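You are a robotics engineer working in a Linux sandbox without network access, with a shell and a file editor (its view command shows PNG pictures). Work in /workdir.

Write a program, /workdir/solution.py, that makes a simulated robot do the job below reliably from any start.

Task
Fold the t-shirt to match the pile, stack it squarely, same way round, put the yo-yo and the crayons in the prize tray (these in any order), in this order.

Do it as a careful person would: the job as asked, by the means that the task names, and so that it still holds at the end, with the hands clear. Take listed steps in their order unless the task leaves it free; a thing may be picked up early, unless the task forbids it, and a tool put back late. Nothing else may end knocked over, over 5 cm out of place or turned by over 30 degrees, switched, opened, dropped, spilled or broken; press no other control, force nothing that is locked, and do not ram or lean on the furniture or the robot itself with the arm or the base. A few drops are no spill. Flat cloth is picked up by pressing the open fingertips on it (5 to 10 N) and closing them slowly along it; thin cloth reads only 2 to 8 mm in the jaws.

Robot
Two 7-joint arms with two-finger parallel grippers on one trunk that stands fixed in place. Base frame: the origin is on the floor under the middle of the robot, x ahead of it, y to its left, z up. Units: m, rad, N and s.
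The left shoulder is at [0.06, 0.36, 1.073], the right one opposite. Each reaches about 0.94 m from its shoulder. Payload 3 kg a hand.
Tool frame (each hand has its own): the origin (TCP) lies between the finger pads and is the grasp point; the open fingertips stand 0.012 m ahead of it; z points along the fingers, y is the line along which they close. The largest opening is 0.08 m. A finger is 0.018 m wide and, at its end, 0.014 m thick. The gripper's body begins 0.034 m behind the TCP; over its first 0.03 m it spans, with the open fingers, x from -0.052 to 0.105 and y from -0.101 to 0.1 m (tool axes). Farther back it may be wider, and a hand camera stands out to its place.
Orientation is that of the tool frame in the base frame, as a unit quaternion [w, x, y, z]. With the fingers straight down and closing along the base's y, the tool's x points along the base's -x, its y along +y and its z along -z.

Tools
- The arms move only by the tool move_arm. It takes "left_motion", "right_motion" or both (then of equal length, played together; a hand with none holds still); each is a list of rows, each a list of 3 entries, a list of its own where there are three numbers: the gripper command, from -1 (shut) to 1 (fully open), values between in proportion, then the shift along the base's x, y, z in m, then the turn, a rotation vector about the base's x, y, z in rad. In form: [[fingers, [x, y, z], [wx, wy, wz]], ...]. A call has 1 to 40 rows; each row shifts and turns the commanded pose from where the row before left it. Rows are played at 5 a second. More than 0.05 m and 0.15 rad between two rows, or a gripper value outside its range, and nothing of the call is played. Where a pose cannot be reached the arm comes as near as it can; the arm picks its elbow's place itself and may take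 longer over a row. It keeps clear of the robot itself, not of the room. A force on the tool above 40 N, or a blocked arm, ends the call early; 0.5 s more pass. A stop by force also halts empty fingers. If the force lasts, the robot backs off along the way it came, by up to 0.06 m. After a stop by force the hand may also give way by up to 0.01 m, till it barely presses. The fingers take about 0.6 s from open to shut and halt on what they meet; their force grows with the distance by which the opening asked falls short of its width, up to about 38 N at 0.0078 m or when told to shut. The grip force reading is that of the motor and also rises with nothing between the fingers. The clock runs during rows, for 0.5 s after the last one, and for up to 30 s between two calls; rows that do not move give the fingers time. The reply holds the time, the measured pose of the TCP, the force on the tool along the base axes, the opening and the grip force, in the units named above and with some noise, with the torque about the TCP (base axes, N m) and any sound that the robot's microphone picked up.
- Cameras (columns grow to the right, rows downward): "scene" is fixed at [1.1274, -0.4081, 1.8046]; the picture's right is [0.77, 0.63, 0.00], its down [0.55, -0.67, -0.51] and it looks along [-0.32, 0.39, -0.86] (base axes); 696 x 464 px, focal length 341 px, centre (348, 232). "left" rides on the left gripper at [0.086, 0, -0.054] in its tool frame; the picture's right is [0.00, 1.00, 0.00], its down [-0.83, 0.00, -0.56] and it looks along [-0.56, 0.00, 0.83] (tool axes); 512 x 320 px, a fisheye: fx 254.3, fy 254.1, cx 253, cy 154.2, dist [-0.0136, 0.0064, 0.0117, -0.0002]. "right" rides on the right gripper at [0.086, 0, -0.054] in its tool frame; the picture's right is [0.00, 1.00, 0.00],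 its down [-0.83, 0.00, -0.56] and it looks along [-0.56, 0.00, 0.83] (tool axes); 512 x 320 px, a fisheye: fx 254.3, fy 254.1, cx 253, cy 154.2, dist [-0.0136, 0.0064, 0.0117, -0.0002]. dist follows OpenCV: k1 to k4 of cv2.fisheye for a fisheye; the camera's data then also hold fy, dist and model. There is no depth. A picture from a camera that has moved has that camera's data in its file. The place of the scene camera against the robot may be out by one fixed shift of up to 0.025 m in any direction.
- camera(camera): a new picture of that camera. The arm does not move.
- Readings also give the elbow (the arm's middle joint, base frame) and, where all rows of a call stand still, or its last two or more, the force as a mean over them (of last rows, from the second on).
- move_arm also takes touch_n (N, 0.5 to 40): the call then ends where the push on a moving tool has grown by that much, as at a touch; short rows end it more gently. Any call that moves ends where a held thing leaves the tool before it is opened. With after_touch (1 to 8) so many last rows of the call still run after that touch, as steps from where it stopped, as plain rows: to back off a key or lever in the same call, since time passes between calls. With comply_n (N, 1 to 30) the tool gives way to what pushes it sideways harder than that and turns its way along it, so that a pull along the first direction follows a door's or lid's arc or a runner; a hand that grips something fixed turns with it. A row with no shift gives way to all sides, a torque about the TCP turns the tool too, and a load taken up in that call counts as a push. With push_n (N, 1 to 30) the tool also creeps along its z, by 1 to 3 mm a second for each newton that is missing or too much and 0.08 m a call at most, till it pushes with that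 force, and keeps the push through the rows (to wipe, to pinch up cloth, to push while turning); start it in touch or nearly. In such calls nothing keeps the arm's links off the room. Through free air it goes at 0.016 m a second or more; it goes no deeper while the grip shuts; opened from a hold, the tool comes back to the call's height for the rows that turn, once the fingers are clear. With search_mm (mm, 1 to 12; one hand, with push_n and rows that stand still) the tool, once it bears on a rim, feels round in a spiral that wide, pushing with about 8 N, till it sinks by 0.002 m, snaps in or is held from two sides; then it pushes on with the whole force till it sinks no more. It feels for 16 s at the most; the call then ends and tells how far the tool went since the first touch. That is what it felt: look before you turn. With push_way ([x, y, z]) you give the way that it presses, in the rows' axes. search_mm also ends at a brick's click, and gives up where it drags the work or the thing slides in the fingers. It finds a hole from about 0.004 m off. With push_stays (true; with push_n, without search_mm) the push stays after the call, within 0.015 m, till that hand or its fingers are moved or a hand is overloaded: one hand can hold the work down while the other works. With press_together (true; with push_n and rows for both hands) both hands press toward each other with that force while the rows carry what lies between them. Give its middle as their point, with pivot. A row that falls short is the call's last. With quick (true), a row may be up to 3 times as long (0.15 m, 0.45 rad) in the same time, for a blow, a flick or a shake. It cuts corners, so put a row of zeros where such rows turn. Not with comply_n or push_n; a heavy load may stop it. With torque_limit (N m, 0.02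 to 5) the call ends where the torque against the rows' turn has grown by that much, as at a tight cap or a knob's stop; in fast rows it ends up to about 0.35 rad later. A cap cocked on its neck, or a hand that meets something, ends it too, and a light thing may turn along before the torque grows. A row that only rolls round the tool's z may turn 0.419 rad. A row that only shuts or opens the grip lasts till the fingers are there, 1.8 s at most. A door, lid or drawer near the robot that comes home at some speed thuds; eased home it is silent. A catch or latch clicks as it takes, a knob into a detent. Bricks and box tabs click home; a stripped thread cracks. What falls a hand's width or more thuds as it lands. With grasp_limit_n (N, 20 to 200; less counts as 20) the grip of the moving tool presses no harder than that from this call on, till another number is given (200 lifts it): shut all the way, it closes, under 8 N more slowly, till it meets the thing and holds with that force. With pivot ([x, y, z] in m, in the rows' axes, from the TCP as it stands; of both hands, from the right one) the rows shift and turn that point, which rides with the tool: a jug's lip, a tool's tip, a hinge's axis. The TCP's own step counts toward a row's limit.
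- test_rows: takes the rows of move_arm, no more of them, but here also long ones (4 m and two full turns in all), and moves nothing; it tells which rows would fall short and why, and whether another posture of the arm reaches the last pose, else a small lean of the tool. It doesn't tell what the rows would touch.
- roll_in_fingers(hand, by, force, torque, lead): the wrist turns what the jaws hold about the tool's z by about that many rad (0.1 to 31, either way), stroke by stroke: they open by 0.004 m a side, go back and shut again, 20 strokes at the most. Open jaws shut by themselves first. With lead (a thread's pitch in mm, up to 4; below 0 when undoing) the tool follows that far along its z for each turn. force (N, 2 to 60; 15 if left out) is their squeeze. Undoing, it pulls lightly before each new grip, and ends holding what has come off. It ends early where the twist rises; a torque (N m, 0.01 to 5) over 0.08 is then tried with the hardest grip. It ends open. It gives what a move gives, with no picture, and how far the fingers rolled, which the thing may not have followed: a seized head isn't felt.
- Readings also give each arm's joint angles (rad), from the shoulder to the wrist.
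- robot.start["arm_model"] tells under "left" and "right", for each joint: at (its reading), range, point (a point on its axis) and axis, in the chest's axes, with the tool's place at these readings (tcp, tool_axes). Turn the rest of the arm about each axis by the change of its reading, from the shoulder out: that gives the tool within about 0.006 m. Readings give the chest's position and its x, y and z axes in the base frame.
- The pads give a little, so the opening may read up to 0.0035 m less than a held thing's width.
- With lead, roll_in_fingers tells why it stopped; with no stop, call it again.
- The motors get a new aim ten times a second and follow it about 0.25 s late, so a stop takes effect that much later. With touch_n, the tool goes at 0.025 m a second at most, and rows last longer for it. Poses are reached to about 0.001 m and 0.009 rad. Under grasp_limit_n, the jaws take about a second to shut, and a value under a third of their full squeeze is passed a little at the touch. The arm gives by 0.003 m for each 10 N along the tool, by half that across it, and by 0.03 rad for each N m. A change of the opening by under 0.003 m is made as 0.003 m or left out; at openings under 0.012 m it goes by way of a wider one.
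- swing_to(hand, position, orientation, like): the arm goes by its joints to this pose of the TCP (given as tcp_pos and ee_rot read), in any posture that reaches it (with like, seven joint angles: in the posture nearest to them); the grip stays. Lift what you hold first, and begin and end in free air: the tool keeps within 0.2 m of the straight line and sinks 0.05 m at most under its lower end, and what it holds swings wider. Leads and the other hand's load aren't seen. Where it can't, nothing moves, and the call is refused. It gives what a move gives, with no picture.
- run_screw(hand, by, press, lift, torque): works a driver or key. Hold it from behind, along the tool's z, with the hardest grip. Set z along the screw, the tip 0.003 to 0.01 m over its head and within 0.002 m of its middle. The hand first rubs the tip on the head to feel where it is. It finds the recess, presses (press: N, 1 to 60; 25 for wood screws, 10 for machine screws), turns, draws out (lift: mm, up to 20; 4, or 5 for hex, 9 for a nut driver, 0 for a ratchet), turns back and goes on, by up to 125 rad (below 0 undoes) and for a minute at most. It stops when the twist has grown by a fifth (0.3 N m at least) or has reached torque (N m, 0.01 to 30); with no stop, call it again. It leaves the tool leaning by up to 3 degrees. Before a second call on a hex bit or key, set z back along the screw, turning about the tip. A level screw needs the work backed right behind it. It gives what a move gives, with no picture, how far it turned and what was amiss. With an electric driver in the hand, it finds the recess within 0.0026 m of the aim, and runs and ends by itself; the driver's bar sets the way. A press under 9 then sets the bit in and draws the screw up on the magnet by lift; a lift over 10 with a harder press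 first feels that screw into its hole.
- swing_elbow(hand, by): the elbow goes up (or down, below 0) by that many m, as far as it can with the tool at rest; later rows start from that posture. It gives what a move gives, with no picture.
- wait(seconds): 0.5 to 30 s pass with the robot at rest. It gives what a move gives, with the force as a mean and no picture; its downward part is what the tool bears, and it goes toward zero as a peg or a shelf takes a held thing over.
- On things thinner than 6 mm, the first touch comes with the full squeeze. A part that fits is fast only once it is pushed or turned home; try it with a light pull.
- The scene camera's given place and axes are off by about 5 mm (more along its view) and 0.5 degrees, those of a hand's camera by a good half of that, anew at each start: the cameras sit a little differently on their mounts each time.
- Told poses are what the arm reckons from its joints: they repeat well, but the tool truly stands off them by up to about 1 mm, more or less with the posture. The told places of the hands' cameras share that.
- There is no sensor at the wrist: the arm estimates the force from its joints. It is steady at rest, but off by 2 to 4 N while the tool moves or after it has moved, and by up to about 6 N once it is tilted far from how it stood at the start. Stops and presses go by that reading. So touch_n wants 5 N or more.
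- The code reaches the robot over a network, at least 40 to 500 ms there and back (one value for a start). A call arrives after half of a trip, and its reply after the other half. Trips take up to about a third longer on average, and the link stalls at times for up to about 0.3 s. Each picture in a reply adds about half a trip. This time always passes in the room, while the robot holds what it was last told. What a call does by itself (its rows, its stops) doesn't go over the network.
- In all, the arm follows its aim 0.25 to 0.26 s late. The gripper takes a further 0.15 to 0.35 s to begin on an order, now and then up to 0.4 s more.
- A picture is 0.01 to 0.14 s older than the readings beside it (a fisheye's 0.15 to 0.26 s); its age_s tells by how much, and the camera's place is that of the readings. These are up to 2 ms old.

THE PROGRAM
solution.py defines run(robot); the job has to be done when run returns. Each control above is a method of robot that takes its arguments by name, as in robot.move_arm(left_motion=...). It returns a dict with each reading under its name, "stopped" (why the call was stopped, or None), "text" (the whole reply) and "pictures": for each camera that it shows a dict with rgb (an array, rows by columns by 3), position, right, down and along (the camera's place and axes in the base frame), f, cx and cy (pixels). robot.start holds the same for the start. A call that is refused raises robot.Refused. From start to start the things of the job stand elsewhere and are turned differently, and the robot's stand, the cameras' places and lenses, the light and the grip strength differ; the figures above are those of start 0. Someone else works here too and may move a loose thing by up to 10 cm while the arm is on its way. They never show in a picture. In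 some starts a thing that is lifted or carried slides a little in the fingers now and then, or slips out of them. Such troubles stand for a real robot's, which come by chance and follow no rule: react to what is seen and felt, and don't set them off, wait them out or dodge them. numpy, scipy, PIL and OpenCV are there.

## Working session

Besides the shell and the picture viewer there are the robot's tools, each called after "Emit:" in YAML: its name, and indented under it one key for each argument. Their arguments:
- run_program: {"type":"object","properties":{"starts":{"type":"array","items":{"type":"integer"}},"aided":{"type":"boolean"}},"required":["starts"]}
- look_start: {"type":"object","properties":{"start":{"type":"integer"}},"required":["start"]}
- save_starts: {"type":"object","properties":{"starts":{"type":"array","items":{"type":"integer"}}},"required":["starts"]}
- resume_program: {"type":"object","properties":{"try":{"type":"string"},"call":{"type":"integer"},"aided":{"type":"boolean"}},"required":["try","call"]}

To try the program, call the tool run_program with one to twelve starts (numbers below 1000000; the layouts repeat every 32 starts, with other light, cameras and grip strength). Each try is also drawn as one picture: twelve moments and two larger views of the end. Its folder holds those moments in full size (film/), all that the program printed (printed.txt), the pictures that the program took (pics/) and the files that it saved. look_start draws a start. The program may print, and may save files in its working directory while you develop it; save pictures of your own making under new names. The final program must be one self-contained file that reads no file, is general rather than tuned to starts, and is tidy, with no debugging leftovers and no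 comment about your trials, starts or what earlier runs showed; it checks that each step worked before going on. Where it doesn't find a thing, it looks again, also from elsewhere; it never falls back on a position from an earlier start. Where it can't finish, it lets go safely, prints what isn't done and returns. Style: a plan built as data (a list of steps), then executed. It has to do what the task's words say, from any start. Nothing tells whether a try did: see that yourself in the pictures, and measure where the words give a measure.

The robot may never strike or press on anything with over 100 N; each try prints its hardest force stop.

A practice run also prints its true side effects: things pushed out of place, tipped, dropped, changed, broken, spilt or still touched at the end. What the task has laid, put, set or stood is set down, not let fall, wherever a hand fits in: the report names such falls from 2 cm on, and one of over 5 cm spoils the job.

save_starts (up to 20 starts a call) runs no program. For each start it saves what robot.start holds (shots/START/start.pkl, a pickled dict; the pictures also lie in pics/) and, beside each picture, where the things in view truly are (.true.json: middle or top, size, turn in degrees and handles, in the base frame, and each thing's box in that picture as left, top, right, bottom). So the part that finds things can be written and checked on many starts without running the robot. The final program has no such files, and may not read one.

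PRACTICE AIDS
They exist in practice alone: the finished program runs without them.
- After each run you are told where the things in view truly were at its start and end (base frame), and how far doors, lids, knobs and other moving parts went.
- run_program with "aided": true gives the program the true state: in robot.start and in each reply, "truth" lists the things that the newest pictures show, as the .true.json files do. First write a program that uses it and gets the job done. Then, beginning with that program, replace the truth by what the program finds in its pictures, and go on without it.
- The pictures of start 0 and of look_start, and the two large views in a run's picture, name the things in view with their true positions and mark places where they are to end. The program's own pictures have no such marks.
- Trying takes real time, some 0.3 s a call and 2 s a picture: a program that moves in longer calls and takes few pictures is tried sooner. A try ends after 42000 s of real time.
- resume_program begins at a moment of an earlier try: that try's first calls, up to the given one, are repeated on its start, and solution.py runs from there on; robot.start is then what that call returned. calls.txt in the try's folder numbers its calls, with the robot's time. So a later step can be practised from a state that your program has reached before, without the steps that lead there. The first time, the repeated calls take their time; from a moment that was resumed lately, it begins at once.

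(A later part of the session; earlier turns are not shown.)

```bash
cd /workdir && cat src/g_stack.py src/i_plan.py
```

```text
# ---------------------------------------------------------------- the pile

# The waist is pinched well inside its edges and through every layer, or the hanging flaps would swing open.
WAIST_INSET, WAIST_GAP, ALL_LAYERS = 0.038, 0.06, 0.0051
HALF_HANGING = NECK_SIDE[0] - WAIST - WAIST_GAP / 2 + 0.01
FOLD_HOLD = np.array([-0.09, 0.06])
# While the halves hang, the fingers point toward each other (a share per waypoint), so that the sides do not flare.
ROLL = np.array([0, 1, 1, 1, 1, 1, 1, 0.8, 0.3, 0, 0])
GYRATION = 0.088
FOLDED_THICKNESS = 0.035
# The pile looks so much smaller than it is, since its edges are rounded, and its sides run together at this angle.
ROUNDING, PILE_TAPER = np.array([0.013, 0.007]), 0.045
BARE_TILTS, FAR_TILTS, COVERED_TILTS = (0, -0.15, -0.3), (-0.3, -0.4, -0.5), (0.5, 0.4)


def steered(pile, goal):
    """How near to the goal one push takes the pile when the fingers slip along its side, as tilted ones do."""
    shift, turn = goal.centre - pile.centre, wrap(goal.angle - pile.angle)
    skew = wrap(bearing(shift) - turn / 2 - pile.angle, np.pi / 2)
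    heading = way(bearing(shift) - skew * max(1 - length(shift) / 0.4, -0.1))
    return Box(pile.centre + shift @ heading * heading, pile.size, goal.angle)


def print_width(letters):
    """Of a print that is given in the pile's axes. A pleat makes it narrower."""
    return np.ptp(np.percentile(letters[:, 1], (1, 99))) if len(letters) else 0.0


class Stacker(Folder):
    def cloth_on_pile(self, height):
        """The outline and the print of what lies at that height where the pile is."""
        last = self.table.things['pile']
        centre, clear_of_strip = last.centre, self.strip.outside(GRID) > 0 if self.strip else True
        for distance, margin in ((0.42, 0.075), (0.47, 0.045), (0.55, 0.18)):
            picture = self.look(centre, distance)
            view = picture.from_above(self.table.z + height)
            draw(self, picture, None, along_edges(last.corners(), 0.008), height, last.centre, (180, 144))  #dbg
            nearby = last.outside(GRID) < (margin if self.home else 0.18)
            for blob in things_in(view, 'cloth', nearby & clear_of_strip)[:1]:
                centre = GRID[blob].mean(0)
                size_fits = not self.home or 0.75 < blob.sum() * CELL ** 2 / last.size.prod() < 1.3
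                if size_fits and wholly_seen(hull(blob), view):
                    return outline_of(blob), lettering(blob, view)
        raise Trouble('the pile is not as it should be')

    def see_pile(self):
        """Looks at the pile from above. The angle of its box is the way from the print to the collar."""
        outline, letters = self.cloth_on_pile(0.75 * self.table.pile_height)
        pile, last = Box.around(outline), self.table.things['pile']
        if self.home and np.abs(pile.facing(last.angle).size - self.home.size).max() > 0.025:
            raise Trouble('the pile has lost its shape')
        if self.home:
            pile = pile.facing(last.angle)
        elif len(letters) * CELL ** 2 > 0.4 * PRINT_AREA:
            pile = pile.facing(pile.angle + np.pi / 2 * pile.local(letters).std(0).argmin())
            pile = pile.facing(pile.angle + np.pi * (pile.local(letters)[:, 0].mean() > 0))
            self.smooth_print = print_width(pile.local(letters))
        else:
            raise Trouble('the print on the pile does not show')
        self.table.things['pile'] = pile
        log('pile', self.table.things['pile'])  #dbg
        return self.table.things['pile']

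    def measure_pile(self):
        table = self.table
        near_corner = max(table.things['pile'].corners(0.05),
                          key=lambda corner: max(reach_to_spare(hand, corner) for hand in SIDE))
        table.pile_height = self.feel_height(near_corner, table.z + 0.06) - table.z
        self.home = self.see_pile()
        self.half_width = self.home.size[1] / 2 - 0.0055
        self.berth = next(self.berths(), None)
        log('berth', self.berth)  #dbg

    def draw_pile_in(self):
        """A pile that lies too far off for upright fingers is drawn a little nearer by slanting ones."""
        pile = self.home
        if not self.berth and max(reach_to_spare(hand, pile.corners(), UPRIGHT_REACH).min() for hand in SIDE) < 0:
            face = pile.facing(bearing(-pile.centre))
            self.push_pile(Box(face.place([0.13, 0]), pile.size, pile.angle), FAR_TILTS)
            self.see_pile()
            self.berth = next(self.berths(), None)
            log('berth', self.berth)  #dbg

    def berths(self, strip=None):
        """Where one push could take the pile for both hands to lay the shirt on it, the best first."""
        pile, found, ignore = self.table.things['pile'], [], ['pile'] if strip else ['pile', *TOYS]
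        shifts = 0.02 * np.array(list(product(range(-28, 29), repeat=2)))
        skews, centres = wrap(bearing(shifts) - pile.angle, np.pi / 2), pile.centre + shifts
        for turn in angles_about(0, 0.75):
            outline = centres[:, None] + turned(along_edges(pile.corners(), 0.05) - pile.centre, turn)
            room = self.table.room(outline, ignore)
            fits = (np.minimum(room, strip.outside(outline) - 0.005) if strip else room).min(1) > 0.01
            askew = np.abs(skews - turn / 2) * shifts.any(1)
            fits &= (askew < min(0.3, 0.45 - abs(turn) / 2)) & (abs(turn) <= 3 * length(shifts))
            fits |= ~shifts.any(1) & (turn == 0)
            costs = length(shifts) + 0.1 * abs(turn) + 0.2 * askew + 0.1 * shifts.any(1)
            for hand, side in SIDE.items():
                laid, raised = (centres + turned(FOLD_HOLD * [1, side] + [back, 0], pile.angle + turn)
                                for back in (0, HALF_HANGING + 0.035))
                spare = np.minimum(reach_to_spare(hand, laid, STACKING_REACH),
                                   reach_to_spare(hand, raised, RAISED_REACH))
                costs += 4 * np.maximum(0.04 - spare, 0)
                costs += sum(2 * np.maximum(-reach_to_spare(arm, laid, (0.28, 1)), 0) for arm in SIDE)
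                fits &= spare > 0
            found += [(costs[i], Box(centres[i], pile.size, pile.angle + turn)) for i in np.flatnonzero(fits)]
        for cost, berth in sorted(found, key=lambda item: item[0])[:150]:
            berth = pile if np.array_equal(berth.centre, pile.centre) else berth
            berth.cost = cost
            pushes = (pile, berth, BARE_TILTS), (berth, steered(berth, self.home), COVERED_TILTS)
            if berth is pile or all(self.plan_push(*push, ignore, slack=0.005) for push in pushes):
                yield berth

    def plan_push(self, pile, goal, tilts, ignore=('pile',), slack=0.018):
        """A hand and its poses for pushing the pile by its lowest shirt.

        A tilt keeps the hand off what lies on top; the pile is then brought sideways by a swerve."""
        shift, turn = goal.centre - pile.centre, wrap(goal.angle - pile.angle)
        face = pile.facing(bearing(shift) - turn / 2)
        skew = wrap(bearing(shift) - turn / 2 - face.angle)
        swerve, slant = skew * (tilts == COVERED_TILTS), PILE_TAPER * np.sin(face.angle - pile.angle)
        balanced = -face.size[0] / 2 * np.tan(skew - swerve) - GYRATION ** 2 * turn / max(length(shift), 0.01)

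        def pose(aside, yaw, tilt, share, off=0.0, up=0.0):
            bend = swerve * share * (1 - share)
            angle = face.angle + share * turn + 6 * bend
            centre = pile.centre + share * shift + bend * (2 * share - 1) * turned(shift, np.pi / 2)
            place = centre + turned([-face.size[0] / 2 - 0.009 - off * (1 + min(tilt, tilt / 2)), aside], angle)
            height = np.interp(tilt, (-0.5, -0.3), (0.006, 0.002)) + fingertip_drop(tilt) + up
            return np.r_[place, self.table.z + height, yaw + angle - face.angle, tilt * way(angle - slant)]
        stations = [(0, 0.025, 0.08), (0, 0.025), *zip(np.linspace(0, 1, 7)), (1, 0.025), (1, 0.025, 0.08)]
        hands = [(hand, yaw) for hand in sorted(SIDE, key=lambda hand: -SIDE[hand] * pile.centre[1])
                 for yaw in yaws_for(hand, pile.centre + shift / 2, way(face.angle - slant + np.pi / 2))]
        asides = np.clip(balanced + np.array([0, 1, -1]) * (0.04 if tilts == FAR_TILTS else 0.025), -0.045, 0.045)
        for aside, camera_high, tilt, (hand, yaw) in product(asides, (True, False), tilts, hands):
            if camera_high != ((np.cos(yaw - face.angle) < 0) == (tilt > 0)):
                continue
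            path = np.array([pose(aside, yaw, tilt, *station) for station in stations])
            path[[0, -1]] = [shifted(hand, raised, 0) for raised in path[[0, -1]]]
            if not (overstretch(hand, path[:, :3], path[:, 4:]).max() > slack
                    or np.abs(path[:, 3] - middle_yaw(hand, path)).max() > YAW_PLAY
                    or any(self.table.clash(station, WIDE_OPEN, ignore) for station in path)):
                return hand, path
        return None

    def push_pile(self, goal, tilts):
        pile = self.table.things['pile']
        hand, path = self.plan_push(pile, goal, tilts) or (None, None)
        if not hand or self.arms.shortfall({hand: path}) > 0.004:
            raise OutOfReach('the pile is out of reach')
        log('push', hand, path[2], path[-3])  #dbg
        self.arms.gap[hand] = WIDE_OPEN
        self.arms.travel({**ASIDE, hand: path[0]}, self.table.z + 0.16)
        stuck = self.arms.move({hand: path[1:-2]}, speed=0.025, touch_n=18)
        start, end = path[2], self.arms.pose(hand)
        turn = end[3] - start[3]
        self.table.things['pile'] = Box(end[:2] + turned(pile.centre - start[:2], turn), pile.size, pile.angle + turn)
        self.arms.move({hand: end + path[-2:] - path[-3]}, speed=0.1)
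        if stuck:
            raise Trouble('the pile does not slide')

    def plan_stacking(self, pile, shift=np.zeros(2), most_cost=2.5):
        """Plans to pinch both sides of the strip halfway between collar and hem, and to lay it on the pile."""
        x, y = self.strip.local(self.shirt.outline).T
        hem, collar = np.median(x[(x < 0) & (np.abs(y) < 0.07)]), x.max()
        over_the_edge = max(0, STRIP_LENGTH - (collar - hem)) * -np.sign(self.strip.local(pile.centre)[0])
        waist = (hem + collar + over_the_edge) / 2 + 0.003
        edges = [np.median(y[(np.abs(x - waist) < 0.02) & (y * side > 0)]) - side * WAIST_INSET
                 for side in SIDE.values()]
        hold = np.array([FOLD_HOLD[0], np.ptp(edges) / 2 + 0.005])
        places, goals = self.strip.place([[waist, edge] for edge in edges]) + shift, pile.place([hold, hold * [1, -1]])
        routes = lay_routes(places, goals, [descent(HALF_HANGING, HALF_HANGING)] * 2, -way(pile.angle),
                            base=self.table.pile_height + 0.006, lift=STRAIGHT_LIFT)
        roll = ROLL * np.interp(np.ptp(y[x > collar - 0.1]) - pile.size[1], (-0.009, 0.015), (0.17, 0.26))
        inward = unit((routes[1] - routes[0])[:, :2]) * roll[:, None]
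        grips = {hand: Grip(way(self.strip.angle), route, SIDE[hand] * inward) for hand, route in zip(SIDE, routes)}
        return self.plan_paths([grips], most_cost)

    def choose_berth(self):
        """The best berth that the arms can serve, and how far the strip has to give way to it along its length.

        One end may hang over the table's edge as long as the waist stays on top."""
        strip, options = self.strip, []
        away = -np.sign(strip.local(self.table.things['pile'].centre)[0]) * way(strip.angle)
        distances, waist = np.arange(0, 0.3, 0.01), strip.centre + away * (STRIP_LENGTH - strip.size[0]) / 2
        safe = sample(self.table.from_edge, waist + np.outer(distances, away)) > 0.05
        for distance in sorted({0, *distances[safe][::4], *distances[safe][-5::2]}):
            moved = Box(strip.centre + distance * away, strip.size, strip.angle)
            on_toys = sum(max(0, 0.03 - moved.outside(self.table.things[toy].centre)) for toy in TOYS)
            near_edge = max(0, 0.13 - sample(self.table.from_edge, waist + distance * away))
            bother = distance and distance + 0.06 + 3 * (on_toys + near_edge)
            options += [(berth.cost + bother, berth, distance * away)
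                        for berth in islice(self.berths(moved), 0, 21, 10)]
        for most_cost, (_, berth, shift) in product((1.0, 1.6), sorted(options, key=lambda option: option[0])):
            with suppress(Trouble):
                self.plan_stacking(berth, shift, most_cost)
                log('berth', berth, shift, [round(o[0], 2) for o in options])  #dbg
                return berth, shift
        raise Trouble('there is no room for the pile where both hands reach')

    def drag_strip(self, shift):
        strip = self.strip
        end = strip.centre + unit(shift) * (strip.size[0] / 2 - 0.035)
        route = [np.r_[end + share * shift, up, 0] for share, up in ((0, PINCH_HEIGHT), (0, 0.022), (1, 0.022))]
        paths = self.plan_paths([{hand: Grip(shift, np.array(route))} for hand in SIDE])
        self.pinch(paths)
        self.arms.move({hand: path[1:] for hand, path in paths.items()}, speed=0.06)
        self.let_go(paths, 0.01 * unit(shift))
        self.table.things['shirt'].centre = strip.centre + shift / 2
        self.see_strip()

    def fetch_pile(self):
        """The strip goes over the table's edge in two steps: a long end that swings down draws the rest after it."""
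        berth, shift = self.choose_berth()
        last_step = min(0.07, length(shift)) * (sample(self.table.from_edge, self.strip.centre + shift) < 0.11)
        for distance in (length(shift) - last_step, last_step):
            if distance:
                self.drag_strip(distance * unit(shift))
        if berth is not self.table.things['pile']:
            self.push_pile(berth, BARE_TILTS)
        self.see_pile()
        self.see_strip()
        self.stacking = self.plan_stacking(self.table.things['pile'])

    def stack(self):
        """Lifts the strip by its waist, so that it folds in half, and lays it on the pile."""
        pile, paths = self.table.things['pile'], self.stacking
        self.shirt = self.strip = None
        self.pinch(paths, WAIST_GAP, ALL_LAYERS, -0.003)
        self.lift_and_lay(paths, speed=0.18)
        self.let_go(paths, -0.02 * way(pile.angle))
        self.on_pile = Box(np.zeros(2), pile.size, 0)

    def see_stacked(self):
        """The stacked shirt's outline, its print and the box round its body, in the pile's axes."""
        pile = self.table.things['pile']
        outline, letters = map(pile.local, self.cloth_on_pile(self.table.pile_height + FOLDED_THICKNESS / 2))
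        x, y = (outline - outline.mean(0)).T
        sides = [(np.abs(x) < 0.07) & (y * side > 0) for side in (1, -1)]
        return outline, letters, Box.around(outline, np.mean([np.polyfit(x[edge], y[edge], 1)[0] for edge in sides]))

    def check_stack(self):
        pile, self.table.pile_topping = self.table.things['pile'], FOLDED_THICKNESS
        outline, letters, self.on_pile = self.see_stacked()
        x, y = self.on_pile.local(outline).T
        sticking_out = max(np.max(y * side) - np.median(side * y[(np.abs(x) < 0.08) & (y * side > 0)])
                           for side in (1, -1))
        off_edges = np.abs(np.abs([outline.min(0), outline.max(0)]) - pile.size / 2).max()
        off_middle = abs(self.on_pile.local(letters.mean(0))[1]) if len(letters) else np.inf
        log('final', pile.size, outline.min(0), outline.max(0), 'size', self.on_pile.size, 'out/edge/mid/turn', np.array([sticking_out, off_edges, off_middle, self.on_pile.angle]), 'widths', np.array([np.ptp(y[np.abs(x - k) < 0.008]) for k in (-0.08, 0, 0.07)])); snap(self)  #dbg
        off_size = np.abs(self.on_pile.size - np.minimum(pile.size, self.home.size) - ROUNDING).max()
        pleated = print_width(letters) < 0.915 * self.smooth_print
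        if pleated or sticking_out > 0.014 or off_edges > 0.024 or off_middle > 0.016 or off_size > 0.022:
            raise Trouble('the shirt does not lie neatly')

    def unstack(self):
        """Takes the shirt off the pile by its shoulders and lays it out on the table."""
        pile, points = self.table.things['pile'], np.array([shoulder_point(side * 0.085) for side in SIDE.values()])
        misfit, neck, angle = self.lay_site(('right', 'left'), self.fold_line(-1), pile.centre)
        if misfit > 0.7 * WORST_MISFIT:
            raise OutOfReach('there is no room beside the pile to fold the shirt again')
        hanging, self.table.pile_topping = points[0, 0] - HEM[0], 0
        shoulders = pile.place(self.on_pile.place(points + [self.on_pile.size[0] / 2 - 0.02, 0]))
        routes = lay_routes(shoulders, neck + turned(points, angle), [descent(hanging, hanging)] * 2, way(angle))
        for route in routes:
            route[0, 2] += self.table.pile_height + 0.006
        paths = self.plan_paths([{hand: Grip(way(pile.angle), route) for hand, route in zip(SIDE, routes)}])
        self.pinch(paths)
        self.on_pile, self.heading, self.table.things['shirt'].centre = None, angle, neck + WAIST * way(angle)
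        self.lift_and_lay(paths)
        self.let_go(paths, 0.02 * way(angle))
        self.see_strip()

    def find_pile_again(self):
        """Updates the pile's place: by the shirt on it, if that hides it."""
        if not self.on_pile:
            return self.see_pile()
        last, seen = self.table.things['pile'], self.see_stacked()[2]
        angle = last.angle + seen.angle - self.on_pile.angle
        self.table.things['pile'] = Box(last.place(seen.centre) - turned(self.on_pile.centre, angle), last.size, angle)
        log('final', self.table.things['pile'].centre - self.home.centre, angle - self.home.angle, 'size', seen.size); snap(self)  #dbg
        return self.table.things['pile']

    def return_pile(self):
        for allowed in (0.015, 0.03, 0.04):
            if not self.home or length(self.table.things['pile'].centre - self.home.centre) < allowed:
                return
            with suppress(OutOfReach):
                self.push_pile(steered(self.table.things['pile'], self.home), COVERED_TILTS)
                self.find_pile_again()
        raise Trouble('the pile is not back in its place')


# ---------------------------------------------------------------- the plan

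@dataclass
class Step:
    """One step of the job. After a failure, mend runs and the plan goes on from so many steps back.

    When the tries are used up, or the clock is past the step's patience (s), the job goes on if the step is not
    vital; otherwise only the steps that tidy up follow."""
    aim: str
    action: Callable
    tries: int = 3
    back: int = 0
    mend: Callable = None
    vital: bool = True
    tidies: bool = False
    patience: float = np.inf


PLAN = [
    Step('find the things on the table', Job.survey, tries=2),
    Step('feel the height of the table', Job.feel_table),
    Step('measure the pile', Job.measure_pile),
    Step('bring the pile within reach', Job.draw_pile_in, tries=1),
    Step('choose where to spread the shirt', Job.choose_work_area, tries=1),
    Step('move the toys out of the way', Job.clear_work_area, tries=5, mend=Job.find_toys, vital=False),
    Step('lay the shirt flat', Job.lay_flat, tries=4, patience=800),
    Step('fold its sides under', Job.fold_sides, tries=4, back=1, patience=750),
    Step('see that they are even', Job.check_strip, tries=4, back=2, patience=750),
    Step('slide the pile to where both hands reach it', Job.fetch_pile, mend=Job.see_pile),
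    Step('fold the shirt in half onto the pile', Job.stack, back=2, patience=800),
    Step('see that it lies neatly', Job.check_stack, back=5, mend=Job.unstack, vital=False, patience=650),
    Step('bring the tray within reach', Job.draw_tray_in, tries=1, vital=False),
    Step('slide the pile back', Job.return_pile, tries=5, mend=Job.find_pile_again, vital=False, tidies=True),
    *(Step(f'put the {toy} in the tray', partial(Job.put_in_tray, name=toy), tries=8, vital=False) for toy in TOYS),
    Step('see that both toys lie in the tray', Job.check_tray, tries=2, back=2, vital=False),
    Step('take the hands away', Job.withdraw, tidies=True),
]


def attempt(job, action):
    """Returns whether the action worked. If not, whatever the reason, the hands have let go."""
    try:
        action(job)
        return True
    except Exception as trouble:
        print('Trouble:', trouble)
        log('trouble', trouble); isinstance(trouble, Trouble) or print(__import__('traceback').format_exc()[-600:])  #dbg
        with suppress(Trouble, job.arms.robot.Refused):
            job.back_off()
        return False


def run(robot):
    job, failures, done = Job(robot), Counter(), {}
    index, given_up = 0, False
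    while index < len(PLAN):
        step = PLAN[index]
        log('STEP', step.aim)  #dbg
        done[step.aim] = (step.tidies or not given_up) and attempt(job, step.action)
        if not done[step.aim] and (step.tidies or not given_up):
            failures[index] += 1
            if failures[index] % step.tries and job.arms.reading['clock'] < step.patience:
                if not step.mend or attempt(job, step.mend) or not job.on_pile:
                    index -= step.back
                continue
            given_up = given_up or step.vital
        index += 1
    undone = [aim for aim in done if not done[aim]]
    print('Not done: ' + '; '.join(undone) if undone else 'All done.')
```

```bash
cd /workdir && cat src/f_fold.py
```

```text
# ---------------------------------------------------------------- spreading and folding the shirt

INSET, STRIP_LENGTH, WORST_MISFIT = 0.018, 0.475, 1.0
# Folding a side under, per waypoint: how far inward and how high the hands go, and their share of the way to the fold.
SLEEVE_TUCK = np.array([[0, 0, 0], [0.015, 0.06, 0.3], [0.08, 0.145, 0.7], [0.19, 0.178, 1],
                        [0.125, 0.138, 1], [0.095, 0.072, 1], [-0.016, 0.022, 1]])
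SIDE_TUCK = np.array([[0, 0, 0], [0.015, 0.06, 0.4], [0.06, 0.11, 0.8], [0.13, 0.115, 1], [-0.016, 0.022, 1]])
# The room that the shirt takes when it is laid out by its diagonal, which runs along y.
SPREAD_OUT = np.array([[-0.02, 0.28], [-0.02, -0.28], [0.35, -0.1], [0.33, 0.03], [0.2, 0.22]])


def shoulder_point(y):
    """The pattern's place just inside the shoulder seam at that distance from the middle line."""
    return np.array([np.interp(abs(y), *np.array([NECK_SIDE, SHOULDER_END]).T[::-1]) - INSET, y])


class Folder(Worker):
    def table_axis(self):
        return self.table.extent.angle + np.pi / 2

    def plan_drawing_out(self, shirt, corner):
        spare = {hand: reach_to_spare(hand, corner.grip) for hand in SIDE}
        hand = 'right' if spare['right'] > min(0.02, spare['left']) else 'left'
        hanging = DIAGONAL - 0.01
        cloth = covering(np.array([[0.03, 0], [-0.3, 0.1], [-hanging, 0.08], [-hanging, -0.08], [-0.3, -0.1]]))
        holds = [(hand, [0, 0], LEANING_REACH), (hand, [-hanging - 0.035, 0], UPRIGHT_REACH)]
        holds += [('right', [0, 0], LEANING_REACH)]
        holds += [('left', [0.08 - hanging, aside], UPRIGHT_REACH) for aside in (0.08, -0.08)]
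        to_the_right = angles_about(self.table_axis() + np.pi, 0.6)
        _, goal, heading = self.table.best_site(cloth, holds, to_the_right, shirt.middle)
        log('draw_out', hand, corner.grip, _, goal, heading)  #dbg
        twist = wrap(heading - bearing(corner.pointing)) + np.pi / 2
        route, = lay_routes([corner.grip], [goal], [descent(hanging, hanging)], way(heading), wrap(twist))
        return self.plan_paths([{hand: Grip(turned(corner.pointing, np.pi / 2), route[:-1])}]), goal, way(heading)

    def draw_out(self, shirt):
        """Lifts the heap by a corner and lays it out long. The hand keeps hold; returns it and the way it went."""
        def promise(corner):
            """The shirt's own corners stick out far and are about square; those on the near side are seen best."""
            spare = min(0, max(reach_to_spare(hand, corner.grip) for hand in SIDE), self.table.room(corner.grip) + 0.02)
            offset = corner.place - shirt.middle
            known = self.first_corner is not None and length(corner.place - self.first_corner) < 0.06
            return length(offset) - 0.1 * offset[0] - 0.15 * abs(corner.sharpness - 0.7) + 10 * spare + 0.1 * known
        for corner in sorted(shirt.corners, key=promise, reverse=True):
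            with suppress(OutOfReach):
                paths, goal, direction = self.plan_drawing_out(shirt, corner)
                self.pinch(paths, 0.045)
                self.lift_and_lay(paths)
                self.first_corner, self.table.things['shirt'].centre = goal, goal - direction * DIAGONAL / 2
                return *paths, direction
        raise Trouble('no corner of the shirt is within reach')

    def plan_spread(self, places, closings, near, sleeve_hand, trail):
        """Plans to lay the shirt out between a sleeve's tip and the opposite corner of the hem.

        It trails away from the robot (1) or toward it (-1). The hand at the sleeve has to reach the trailing
        shoulder afterwards."""
        span, hanging = places['left'] - places['right'], 0.37
        ends = {hand: np.array([0, side * (length(span) - 0.01) / 2]) for hand, side in SIDE.items()}
        cloth = covering(SPREAD_OUT * [trail, SIDE[sleeve_hand]])
        holds = [(hand, end + [trail * back, 0], reach) for hand, end in ends.items()
                 for back, reach in ((0, LEANING_REACH), (hanging + 0.035, RAISED_REACH))]
        holds.append((sleeve_hand, [trail * 0.27, 0], UPRIGHT_REACH))
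        _, origin, angle = self.table.best_site(cloth, holds, angles_about(self.table_axis() - np.pi / 2, 0.6), near)
        log('spread', length(span), _, origin, angle)  #dbg
        routes = lay_routes([places[hand] for hand in SIDE], origin + turned(list(ends.values()), angle),
                            [descent(hanging, hanging)] * 2, -trail * way(angle))
        return {hand: Grip(closings[hand], route) for hand, route in zip(SIDE, routes)}

    def open_out(self, shirt):
        """Takes a corner and then the one that hangs lowest from it, and lays the shirt out between the two.

        The first corner belongs in the right hand. If that cannot reach it, the left one brings it over.
        Should the two not be the ends of a diagonal, the next try begins with the second."""
        hand, direction = self.draw_out(shirt)
        held = self.arms.pose(hand)[:2]
        if hand == 'left':
            self.let_go([hand], 0.02 * direction)
            shirt = self.see_shirt()
            held = max(shirt.corners, key=lambda c: c.place @ direction).grip
        elif not (shirt := self.shirt_in(self.look(held - 0.42 * direction, 0.45, 'left'))):
            raise Trouble('the shirt is not in sight')
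        corner = max(shirt.corners, key=lambda c: length(c.place - held) + 0.15 * c.sharpness)
        if length(corner.grip - held) < 0.75 * DIAGONAL:
            if hand == 'right':
                self.let_go([hand])
            self.first_corner = corner.place
            return
        closings = {'right': turned(direction, np.pi / 2), 'left': turned(corner.pointing, np.pi / 2)}
        self.lay(self.plan_spread({'right': held, 'left': corner.grip}, closings, shirt.middle, 'right', -1))
        self.first_corner = self.arms.pose('left')[:2]

    def lay_site(self, hands, points, near, ignore=()):
        """Where to lay the shirt that the hands hold by two points of one side, the first at the shoulder.

        They have to reach its other side as well, and both have to reach its waist."""
        side, half = np.sign(points[0][1]), self.half_width
        cloth = covering(PATTERN[::9])
        held_edge = np.interp(cloth[:, 0], (HEM[0], 0), (HEM[1] + 0.01, half + 0.025))
        cloth[:, 1] = side * np.minimum(side * cloth[:, 1], held_edge)
        holds = []
        for hand, point, waist_reach in zip(hands, points, (NEAR_HAND_REACH, FAR_HAND_REACH)):
            holds += [(hand, point, UPRIGHT_REACH), (hand, [point[0], -side * half], LEANING_REACH),
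                      (hand, [point[0], -side * (SLEEVE[1] + 0.035)], RAISED_REACH),
                      (hand, [WAIST, SIDE[hand] * 0.08], waist_reach)]
        angles = angles_about(self.table_axis() + np.pi * (hands[0] == 'right'), 0.9)

        def in_the_way(necks, angle):
            """The cost of dragging the folded strip along, or else of moving the pile's berth aside."""
            berth = turned(along_edges(self.berth.corners(), 0.04) - necks[:, None], -angle)
            x, y = berth[..., 0] - WAIST, berth[..., 1]
            along = STRIP_LENGTH / 2 + 0.04 - x * np.sign(x.mean(1))[:, None]
            aside = half + 0.04 - y * np.sign(y.mean(1))[:, None]
            along, aside = (np.max(need * (other > 0.02), 1, initial=0)
                            for need, other in ((along, aside), (aside, along)))
            far_and_askew = 12 * np.maximum(along - 0.17, 0) * (angle - angles[0]) ** 2
            return np.minimum(0.5 * along + far_and_askew, 0.5 * aside + 60 * aside ** 2)

        def drawback(necks, angle):
            overhang = np.maximum(0.02 - sample(self.table.from_edge, necks[:, None] + turned(cloth, angle)).min(1), 0)
            return 5 * overhang + (in_the_way(necks, angle) if self.berth else 0)
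        return self.table.best_site(cloth, holds, angles, near, ignore, drawback)

    def lay(self, grips):
        """Lays the shirt out with both hands. Waypoints in the air that lie too far off are drawn in."""
        for row in range(1, len(LIFT) + len(LAY) - 2):
            for hand in 2 * list(SIDE):
                outward = grips[hand].route[row, :2] - SHOULDER[hand][:2]
                for grip in grips.values():
                    grip.route[row, :2] -= unit(outward) * max(0, length(outward) - RAISED_REACH[1])
        paths = self.plan_paths([grips])
        middle_line = np.mean([grip.route[len(LIFT):, :2] for grip in grips.values()], 0)
        self.pinch(paths)
        self.lift_and_lay(paths, taut=True)
        self.let_go(paths, 0.02 * unit(middle_line[-1] - middle_line[0]))
        self.table.things['shirt'].centre = middle_line.mean(0)

    def plan_flat(self, shirt, side, least_flatness=0.5):
        """Plans to take a shoulder and the hem's corner below it and lay the shirt flat, face up."""
        points = np.array([shoulder_point(side * (self.half_width + 0.01)), (HEM + [0.015, -0.015]) * [1, side]])
        cloth = GRID[shirt.blob]
        away = length(cloth - shirt.place((HEM + [-0.03, 0.03]) * [1, side]))
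        if away.min() > 0.14 or shirt.flatness(points[0], 0.045) < least_flatness:
            return None
        places = np.array([shirt.inside(shirt.spot(points[0])), cloth[away < away.min() + 0.032].mean(0)])
        doubt = away.min() - 0.1 * shirt.flatness(SLEEVE * [1, side], 0.1)
        if not shirt.face_up:
            points, side = points * [1, -1], -side
        points[1] = points[0] + unit(points[1] - points[0]) * length(places[1] - places[0])
        above_middle = np.abs(points[:, 1]) - PINCH_GAP / 2
        descents = [descent(above + SLEEVE[1], above + edge[1]) for above, edge in zip(above_middle, (SLEEVE, HEM))]
        plans = []
        for hands in (('left', 'right'), ('right', 'left')):
            awkward = sum(10 * max(0, -reach_to_spare(hand, place)) for hand, place in zip(hands, places))
            awkward += 10 * max(0, SIDE[hands[0]] * (places[1] - places[0])[1] - 0.05)
            if awkward < 0.5:
                misfit, neck, angle = self.lay_site(hands, points, shirt.middle)
                direction = turned([0, side], angle)
                goals = neck + turned(points, angle) - direction * PINCH_GAP / 2
                routes = lay_routes(places, goals, descents, direction)
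                grips = {hand: Grip(way(shirt.angle + np.pi / 2), route) for hand, route in zip(hands, routes)}
                plans.append((misfit + awkward + doubt, grips))
                log('plan_lay', hands, misfit, neck, wrap(angle), direction)  #dbg
        return min(plans, key=lambda plan: plan[0], default=None)

    def plan_unfolding(self, shirt, side):
        """Plans to lift a folded strip by one side, so that the other falls open. That should be the faulty one."""
        x, y = turned(shirt.outline - shirt.neck, -shirt.angle).T
        fault = np.abs(side * y[(np.abs(x - WAIST + 0.01) < 0.19) & (side * y > 0)] - self.half_width).max(initial=0)
        plan = self.plan_flat(shirt, side, least_flatness=0)
        return plan and (plan[0] + np.interp(fault, (0.012, 0.03), (0, 0.3)), plan[1])

    def plan_diagonal(self, shirt, side):
        """Plans to take a sleeve's tip and the opposite corner of the hem, and to lay the shirt with its chest up."""
        corners = [shirt.corner_at(SLEEVE * [1, side], 0.07), shirt.corner_at(HEM * [1, -side], 0.06)]
        if not all(corners):
            return None
        sleeve_hand = 'left' if corners[0].place[1] > corners[1].place[1] else 'right'
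        corners = dict(zip((sleeve_hand, OTHER[sleeve_hand]), corners))
        spare = min(reach_to_spare(hand, corner.grip) for hand, corner in corners.items())
        left, right = corners['left'].place, corners['right'].place
        neck_beyond = (shirt.neck - left) @ turned(right - left, np.pi / 2) > 0
        trail = 1 if neck_beyond == shirt.face_up else -1
        places = {hand: corner.grip for hand, corner in corners.items()}
        closings = {hand: turned(corner.pointing, np.pi / 2) for hand, corner in corners.items()}
        return -spare, self.plan_spread(places, closings, shirt.middle, sleeve_hand, trail)

    def fold_line(self, side):
        """The two ends of a side's fold in the pattern."""
        return np.array([shoulder_point(side * self.half_width), [HEM[0] + INSET, side * self.half_width]])

    def lies_flat(self, shirt):
        ends = np.array([self.fold_line(side) for side in (1, -1)])
        spare = max(min(reach_to_spare(hand, shirt.place(ends[:, 0])).min(),
                        reach_to_spare(OTHER[hand], shirt.place(ends[:, 1])).min())
                    for hand in SIDE)
        log('   flat?', shirt.face_up, spare, shirt.flatness(HEM * [1, 0], 0.11), shirt.flatness(0 * HEM, 0.1), [shirt.flatness(SLEEVE * [1, side], 0.1) for side in (1, -1)])  #dbg
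        return (shirt.recognised and shirt.print_shows() and spare > 0 and shirt.flatness(HEM * [1, 0], 0.11) > 0.75
                and shirt.flatness(np.zeros(2), 0.1) > 0.7)

    def lay_by(self, planner, shirt):
        """Lays the shirt out anew, from the side that suits best. Returns whether there was one."""
        plans = [plan for side in (1, -1) if (plan := planner(shirt, side)) and plan[0] < WORST_MISFIT]
        for _, grips in sorted(plans, key=lambda plan: plan[0]):
            with suppress(OutOfReach):
                log('DO', planner.__name__)  #dbg
                self.lay(grips)
                return True
        return False

    def lay_flat(self):
        half_done, self.shirt, turn_over = self.shirt, None, False
        if half_done:
            self.lay_by(self.plan_unfolding, half_done)
        for _ in range(4):
            shirt = self.see_shirt()
            if self.lies_flat(shirt):
                self.shirt = shirt
                return
            turn_over = shirt.recognised and not (shirt.face_up or turn_over)
            planners = (self.plan_diagonal, self.plan_flat) if turn_over else (self.plan_flat, self.plan_diagonal)
            if not (shirt.recognised and any(self.lay_by(planner, shirt) for planner in planners)):
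                self.open_out(shirt)
        raise Trouble('the shirt does not lie flat')

    def plan_fold(self, shirt, side, narrower, deeper_at_hem=0.0):
        """The shoulders widen when they are stacked, and a sleeve draws more cloth under with it.

        A short flap at the hem would slip out again."""
        outline, outward = shirt.align(self.heading), turned([0, side], self.heading)
        widths = self.half_width - narrower - np.array([0.008, 0.004])
        hem = outline[outline[:, 0] < outline[:, 0].min() + 0.05]
        sleeve_out = (side * outline[:, 1]).max() > HEM[1] + 0.035
        deeper_at_hem += 0.6 * np.clip(HEM[1] - (side * hem[:, 1]).max(), 0, 0.03 if sleeve_out else 0.01)
        line = np.array([shoulder_point(side * (widths[0] + 0.008 * sleeve_out)),
                         [HEM[0], side * (widths[1] - deeper_at_hem)]])
        line[0, 0] = turned(shirt.spot(line[0]) - shirt.neck, -shirt.angle)[0]
        line[1, 0] = hem[length(hem - line[1] + [0.02, 0]).argmin(), 0] + INSET
        places = [shirt.inside(place) for place in shirt.place(line)]
        line[:, 1] = side * (widths - 0.0135)
        back, up, share = (SLEEVE_TUCK if sleeve_out else SIDE_TUCK).T
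        grips = []
        for place, goal, end in zip(places, shirt.place(line), (1, -1)):
            taut = 0.01 * end * np.minimum(up / 0.07, 1) * share
            track = place + np.outer(share, goal - place) - np.outer(back, outward) + np.outer(taut, way(shirt.angle))
            grips.append(Grip(outward, np.c_[track, np.maximum(up, PINCH_HEIGHT), 0 * up]))
        log('fold_under', side, sleeve_out, deeper_at_hem, turned(places - shirt.neck, -shirt.angle).ravel())  #dbg
        return self.plan_paths([dict(zip(SIDE, grips)), dict(zip(SIDE, grips[::-1]))])

    def fold_under(self, shirt, side, narrower=0.0):
        """Lifts one side by its fold line till the flap hangs, and lays it back so that this trails underneath.

        Jaws that have to close askew crease the cloth toward the hem's corner, so they take hold further in."""
        paths = self.plan_fold(shirt, side, narrower)
        if any(side * wrap(path[0, 3] - self.heading, np.pi) < -0.3 for path in paths.values()):
            paths = self.plan_fold(shirt, side, narrower, deeper_at_hem=0.014)
        self.pinch(paths)
        top = paths['left'][:, 2].argmax() + 1
        for part in (slice(1, top), slice(top, None)):
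            self.arms.move({hand: path[part] for hand, path in paths.items()}, speed=0.16, ease=3)
            self.check_held(paths)
            part.start == 1 and snap(self)  #dbg
        self.let_go(paths, turned([0, 0.02 * side], self.heading))

    def see_strip(self):
        """Looks at the shirt with its sides folded in. Returns its outline in the axes of its box."""
        shirt = self.shirt = self.see_shirt(height=0.45)
        box = Box.around(shirt.outline).facing(self.heading)
        x, y = box.local(shirt.outline).T
        sides = [(np.abs(x + 0.01) < 0.3 * box.size[0]) & (y * side > 0) for side in (1, -1)]
        slant = np.mean([np.polyfit(x[edge], y[edge], 1)[0] for edge in sides])
        self.strip = Box.around(shirt.outline, box.angle + slant)
        shirt.align(self.strip.angle)
        return self.strip.local(shirt.outline)

    def fold_sides(self):
        """Folds under the side whose sleeve lies spread out, then the other one unless it lies folded already."""
        shirt, self.shirt = self.shirt, None
        first = max((1, -1), key=lambda side: shirt.flatness(SLEEVE * [1, side], 0.1))
        self.heading = shirt.angle
        self.fold_under(shirt, first)
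        shirt = self.see_shirt(0.55)
        box, (x, y) = Box.around(shirt.outline).facing(self.heading), shirt.align(self.heading).T
        if box.size[1] < 2 * self.half_width + 0.02:
            return
        if not shirt.print_shows() or abs(wrap(box.angle - self.heading)) > 0.2 or box.size[0] < STRIP_LENGTH - 0.04:
            raise Trouble('the shirt has lost its shape')
        excess = np.max(first * y[np.abs(x - WAIST) < 0.02], initial=0) - self.half_width
        log('   excess', excess)  #dbg
        self.fold_under(shirt, -first, np.clip(excess / 2, -0.008, 0.008))

    def check_strip(self):
        """A strip that is uneven, but still lies straight and face up, is kept in mind to be laid out again."""
        x, y = self.see_strip().T
        edges = np.abs(y[np.abs(x + 0.02) < 0.18])
        log('   strip', self.strip, 'widths', [np.ptp(np.r_[0, y[np.abs(x - k) < 0.01]]).round(3) for k in (-0.2, -0.1, 0, 0.1, 0.18)], 'print', self.strip.local(self.shirt.neck), edges.min().round(3), edges.max().round(3))  #dbg
        if not self.shirt.face_up or self.strip.size[0] < STRIP_LENGTH - 0.06 or self.strip.size[1] > 2 * HEM[1]:
            self.shirt = None
            raise Trouble('the shirt has lost its shape')
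        if (abs(self.strip.local(self.shirt.neck)[1]) > 0.018 or self.strip.size[0] < STRIP_LENGTH - 0.017
                or np.abs(edges - self.half_width).max() > 0.024 or self.strip.size[1] > 2 * self.half_width + 0.037):
            raise Trouble('the sides are not folded evenly')
```

```bash
cd /workdir && cat dev/fin.py; python3 dev/fin.py 055
```

```text
"""fin.py batch [starts]: the stacked shirt from above, in the pile's axes (white box = pile)"""
import sys,glob,re,pickle
sys.path.insert(0,'/workdir/dev')
from lib import *
ims=[]
for d in ([f'/workdir/runs/{sys.argv[1]}_start{s}' for s in sys.argv[2:]] or sorted(glob.glob(f'/workdir/runs/{sys.argv[1]}_start*'))):
    t=open(d+'/log.txt').read()
    for m in re.finditer(r'^final.*out/edge',t,re.M):
        b=t[:m.start()]; n=re.findall(r'p\d\d\d_\w+',b)[-1]; z=float(re.search(r'table z (\S+)',t)[1])
        pile=eval(re.findall(r'^pile (.*)',b,re.M)[-1],{'Box':Box,'array':np.array,'np':np})
        p=Picture(pickle.load(open(f'{d}/{n}.pkl','rb'))); g=np.linspace(.15,-.15,330)
        pts=pile.place(np.stack(np.meshgrid(g,g,indexing='ij'),-1))
        im=cv2.remap(np.ascontiguousarray(p.rgb[...,::-1]),*p.pixels(at_height(pts,z+.06)),cv2.INTER_CUBIC)
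        h=np.int32(pile.size[::-1]/2*1100); cv2.rectangle(im,tuple((165-h).tolist()),tuple((165+h).tolist()),(255,255,255),1)
        cv2.putText(im,d.split('start')[1],(2,12),0,.45,(0,255,255)); ims.append(im)
c=min(4,len(ims)); ims+=[0*ims[0]]*(-len(ims)%c); cv2.imwrite('/workdir/tmp/m.png',np.vstack([np.hstack(ims[i:i+c]) for i in range(0,len(ims),c)]))
```

View /workdir/tmp/m.png

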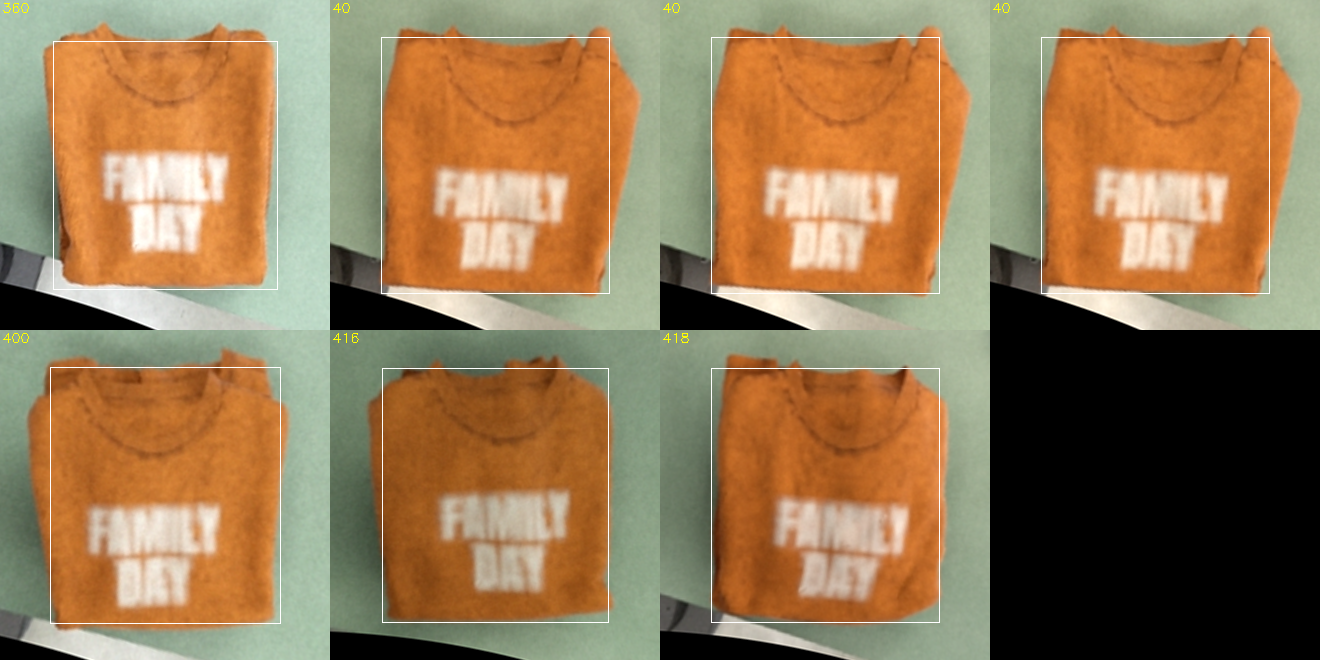

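```bash
cd /workdir && for s in 40 226 1026 272 400 1008; do echo "== $s"; grep -E "^(berth|plan_lay|DO|trouble|final|fold_under|   strip|push)" runs/055_start$s/log.txt | cut -c1-230; done; echo; echo == 054_40;  grep -E "^(berth|plan_lay|DO|trouble|final|fold_under|   strip|push)" runs/054_start40/log.txt | cut -c1-230
```

```text
== 40
berth Box(centre=array([ 0.482, -0.397]), size=array([0.234, 0.208]), angle=np.float64(0.30627054944648746))
trouble a move ended early (stopped in row 8 (right hand): the held thing left the tool; the commanded pose is now the measured one)
trouble a move ended early (stopped in row 8 (right hand): the held thing left the tool; the commanded pose is now the measured one)
plan_lay ('right', 'left') 0.3948159997961181 [ 0.565 -0.435] -1.5422326674246571 [-1.    -0.029]
DO plan_flat
fold_under 1 True 0.007665725482188362 [-0.038  0.099 -0.448  0.087]
fold_under -1 False 0.005855860801375218 [-0.039 -0.095 -0.448 -0.094]
   strip Box(centre=array([ 0.554, -0.206]), size=array([0.488, 0.206]), angle=np.float64(-1.522906531061766)) widths [np.float64(0.204), np.float64(0.202), np.float64(0.198), np.float64(0.198), np.float64(0.198)] print [0.239 0.0
berth Box(centre=array([ 0.482, -0.417]), size=array([0.234, 0.208]), angle=np.float64(0.30627054944648746)) [-0.01  0.2 ] [np.float64(0.92), np.float64(1.02), np.float64(1.07), np.float64(1.13), np.float64(1.1), np.float64(1.14),
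push right [ 0.559 -0.97   0.753  1.832  0.039 -0.145] [ 0.499 -0.53   0.753  1.832  0.039 -0.145]
final [0.233 0.208] [-0.118 -0.131] [0.124 0.104] size [0.249 0.231] out/edge/mid/turn [ 0.006  0.027  0.003 -0.084] widths [0.204 0.224 0.227]
trouble the shirt does not lie neatly
trouble there is no room beside the pile to fold the shirt again
final [0.233 0.208] [-0.118 -0.131] [0.125 0.104] size [0.249 0.231] out/edge/mid/turn [ 0.006  0.027  0.003 -0.084] widths [0.203 0.224 0.228]
trouble the shirt does not lie neatly
trouble there is no room beside the pile to fold the shirt again
final [0.233 0.208] [-0.118 -0.131] [0.125 0.103] size [0.249 0.231] out/edge/mid/turn [ 0.006  0.027  0.002 -0.084] widths [0.204 0.225 0.227]
trouble the shirt does not lie neatly
push right [ 0.429 -0.314  0.754  1.965  0.192 -0.462] [ 0.502 -0.75   0.754  1.922  0.172 -0.469]
final [0.017 0.005] 0.018416303923945887 size [0.245 0.228]
== 226
berth Box(centre=array([ 0.42 , -0.371]), size=array([0.235, 0.213]), angle=np.float64(-0.002070075115318204))
plan_lay ('right', 'left') 0.89879078703436 [ 0.49 -0.54] -1.6814534664068335 [-0.994  0.11 ]
DO plan_flat
fold_under 1 True 0.006771564139040359 [-0.038  0.101 -0.453  0.09 ]
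fold_under -1 False 0.0 [-0.038 -0.098 -0.461 -0.102]
   strip Box(centre=array([ 0.52 , -0.316]), size=array([0.495, 0.219]), angle=np.float64(-1.7159907246584096)) widths [np.float64(0.218), np.float64(0.208), np.float64(0.202), np.float64(0.202), np.float64(0.207)] print [0.242 0.
berth Box(centre=array([ 0.42 , -0.471]), size=array([0.235, 0.213]), angle=np.float64(0.2979299248846818)) [0.038 0.257] [np.float64(1.3)]
push right [ 0.359 -1.026  0.754  1.524  0.     0.   ] [ 0.434 -0.587  0.754  1.824 -0.     0.   ]
trouble the cloth is out of reach
trouble there is no room for the pile where both hands reach
trouble there is no room for the pile where both hands reach
push right [ 0.392 -0.356  0.756  1.946  0.183 -0.465] [ 0.403 -0.796  0.756  1.614  0.021 -0.5  ]
== 1026
berth Box(centre=array([ 0.421, -0.369]), size=array([0.233, 0.208]), angle=np.float64(0.0))
plan_lay ('right', 'left') 0.8978999902278171 [ 0.49 -0.54] -1.685276167835533 [-0.993  0.114]
DO plan_flat
DO plan_diagonal
plan_lay ('right', 'left') 0.9069503232273715 [ 0.49 -0.54] -1.685276167835533 [-0.993  0.114]
DO plan_flat
fold_under 1 True 0.008904856697411855 [-0.036  0.098 -0.44   0.085]
fold_under -1 False 0.0 [-0.043 -0.096 -0.451 -0.1  ]
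   strip Box(centre=array([ 0.513, -0.3  ]), size=array([0.488, 0.211]), angle=np.float64(-1.7165109910935101)) widths [np.float64(0.206), np.float64(0.194), np.float64(0.193), np.float64(0.2), np.float64(0.209)] print [0.239 0.00
berth Box(centre=array([ 0.421, -0.469]), size=array([0.233, 0.208]), angle=np.float64(0.3)) [0.033 0.228] [np.float64(1.21), np.float64(1.25), np.float64(1.25)]
push right [ 0.361 -1.021  0.756  1.526  0.     0.   ] [ 0.435 -0.582  0.756  1.826 -0.     0.   ]
trouble the cloth is out of reach
trouble there is no room for the pile where both hands reach
trouble there is no room for the pile where both hands reach
push right [ 0.393 -0.348  0.757  1.959  0.189 -0.463] [ 0.403 -0.794  0.757  1.616  0.022 -0.499]
== 272
berth None
push right [ 0.452 -1.113  0.757  1.689  0.059 -0.496] [ 0.431 -0.985  0.757  1.689  0.059 -0.496]
berth Box(centre=array([ 0.439, -0.412]), size=array([0.23 , 0.208]), angle=np.float64(0.2490741615366928))
trouble the yo-yo is not between the fingers
plan_lay ('right', 'left') 0.7822674242772666 [ 0.505 -0.54 ] -1.4986327006712896 [-0.997 -0.072]
DO plan_flat
fold_under 1 True 0.011996254919518579 [-0.037  0.098 -0.444  0.082]
fold_under -1 False 0.0042877677318913674 [-0.041 -0.093 -0.446 -0.093]
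   strip Box(centre=array([ 0.482, -0.304]), size=array([0.482, 0.208]), angle=np.float64(-1.5625009750070658)) widths [np.float64(0.195), np.float64(0.19), np.float64(0.187), np.float64(0.195), np.float64(0.206)] print [0.236 0.0
berth Box(centre=array([ 0.399, -0.472]), size=array([0.23 , 0.208]), angle=np.float64(0.2490741615366928)) [-0.002  0.23 ] [np.float64(1.23), np.float64(1.22)]
push right [ 0.47  -0.984  0.752  1.625 -0.     0.   ] [ 0.427 -0.581  0.752  1.775 -0.     0.   ]
trouble the cloth is out of reach
trouble there is no room for the pile where both hands reach
trouble there is no room for the pile where both hands reach
push right [ 0.373 -0.363  0.753  1.892  0.158 -0.474] [ 0.452 -0.886  0.753  1.779  0.103 -0.489]
trouble the pile does not slide
push right [ 0.456 -0.869  0.753  1.805  0.116 -0.486] [ 0.462 -0.885  0.753  1.779  0.103 -0.489]
== 400
berth None
push right [ 0.448 -1.116  0.759  1.693  0.061 -0.496] [ 0.426 -0.987  0.759  1.693  0.061 -0.496]
berth Box(centre=array([ 0.43 , -0.387]), size=array([0.235, 0.212]), angle=np.float64(0.12801435027317698))
plan_lay ('right', 'left') 0.7159437339810355 [ 0.46  -0.555] -1.6412543629369551 [-0.998  0.07 ]
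DO plan_flat
fold_under 1 True 0.008613520595572337 [-0.036  0.1   -0.447  0.087]
fold_under -1 False 0.0 [-0.036 -0.096 -0.449 -0.1  ]
   strip Box(centre=array([ 0.481, -0.318]), size=array([0.49 , 0.211]), angle=np.float64(-1.6332254925028429)) widths [np.float64(0.211), np.float64(0.204), np.float64(0.201), np.float64(0.201), np.float64(0.205)] print [0.24  0.
berth Box(centre=array([ 0.41 , -0.467]), size=array([0.235, 0.212]), angle=np.float64(0.278014350273177)) [0.016 0.25 ] [np.float64(1.21), np.float64(1.19)]
push right [ 0.457 -0.982  0.753  1.654 -0.     0.   ] [ 0.434 -0.58   0.753  1.804 -0.     0.   ]
final [0.234 0.21 ] [-0.122 -0.111] [0.131 0.124] size [0.252 0.236] out/edge/mid/turn [0.008 0.019 0.005 0.007] widths [0.204 0.224 0.236]
push right [ 0.392 -0.348  0.755  1.94   0.18  -0.466] [ 0.469 -0.88   0.755  1.783  0.106 -0.489]
final [ 0.01  -0.001] 0.03374187764072101 size [0.249 0.233]
trouble something is in the way of the yo-yo
trouble the yo-yo is not between the fingers
== 1008
berth None
push right [ 0.449 -1.116  0.756  1.69   0.06  -0.496] [ 0.428 -0.988  0.756  1.69   0.06  -0.496]
berth Box(centre=array([ 0.437, -0.41 ]), size=array([0.232, 0.21 ]), angle=np.float64(0.22074862205742027))
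trouble a move ended early (out of reach)
trouble no corner of the shirt is within reach
trouble no corner of the shirt is within reach
trouble no corner of the shirt is within reach
push right [ 0.443 -0.756  0.752  1.687  0.058 -0.497] [ 0.447 -0.886  0.752  1.78   0.104 -0.489]

== 054_40
berth Box(centre=array([ 0.482, -0.397]), size=array([0.233, 0.208]), angle=np.float64(0.31153478668373324))
plan_lay ('right', 'left') 0.4201308628369566 [ 0.565 -0.42 ] -1.5363272263012986 [-0.999 -0.034]
DO plan_flat
fold_under 1 True 0.012711377235088122 [-0.036  0.098 -0.442  0.082]
fold_under -1 False 0.0 [-0.043 -0.096 -0.448 -0.1  ]
   strip Box(centre=array([ 0.544, -0.181]), size=array([0.488, 0.209]), angle=np.float64(-1.5937239919240593)) widths [np.float64(0.207), np.float64(0.2), np.float64(0.196), np.float64(0.198), np.float64(0.208)] print [0.239 0.00
berth Box(centre=array([ 0.482, -0.397]), size=array([0.233, 0.208]), angle=np.float64(0.31153478668373324)) [0.005 0.2  ] [np.float64(0.88), np.float64(0.88), np.float64(0.97), np.float64(0.92), np.float64(0.96), np.float64(0.99)
push right [ 0.558 -0.97   0.753  1.837  0.04  -0.145] [ 0.498 -0.51   0.753  1.837  0.04  -0.145]
final [0.232 0.208] [-0.118 -0.111] [0.124 0.103] size [0.242 0.214] out/edge/mid/turn [ 0.001  0.008  0.004 -0.016] widths [0.202 0.213 0.213]
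push right [ 0.433 -0.294  0.754  1.957  0.188 -0.463] [ 0.52  -0.747  0.754  1.927  0.175 -0.469]
final [0.038 0.009] -0.008512527605687381 size [0.242 0.215]
```

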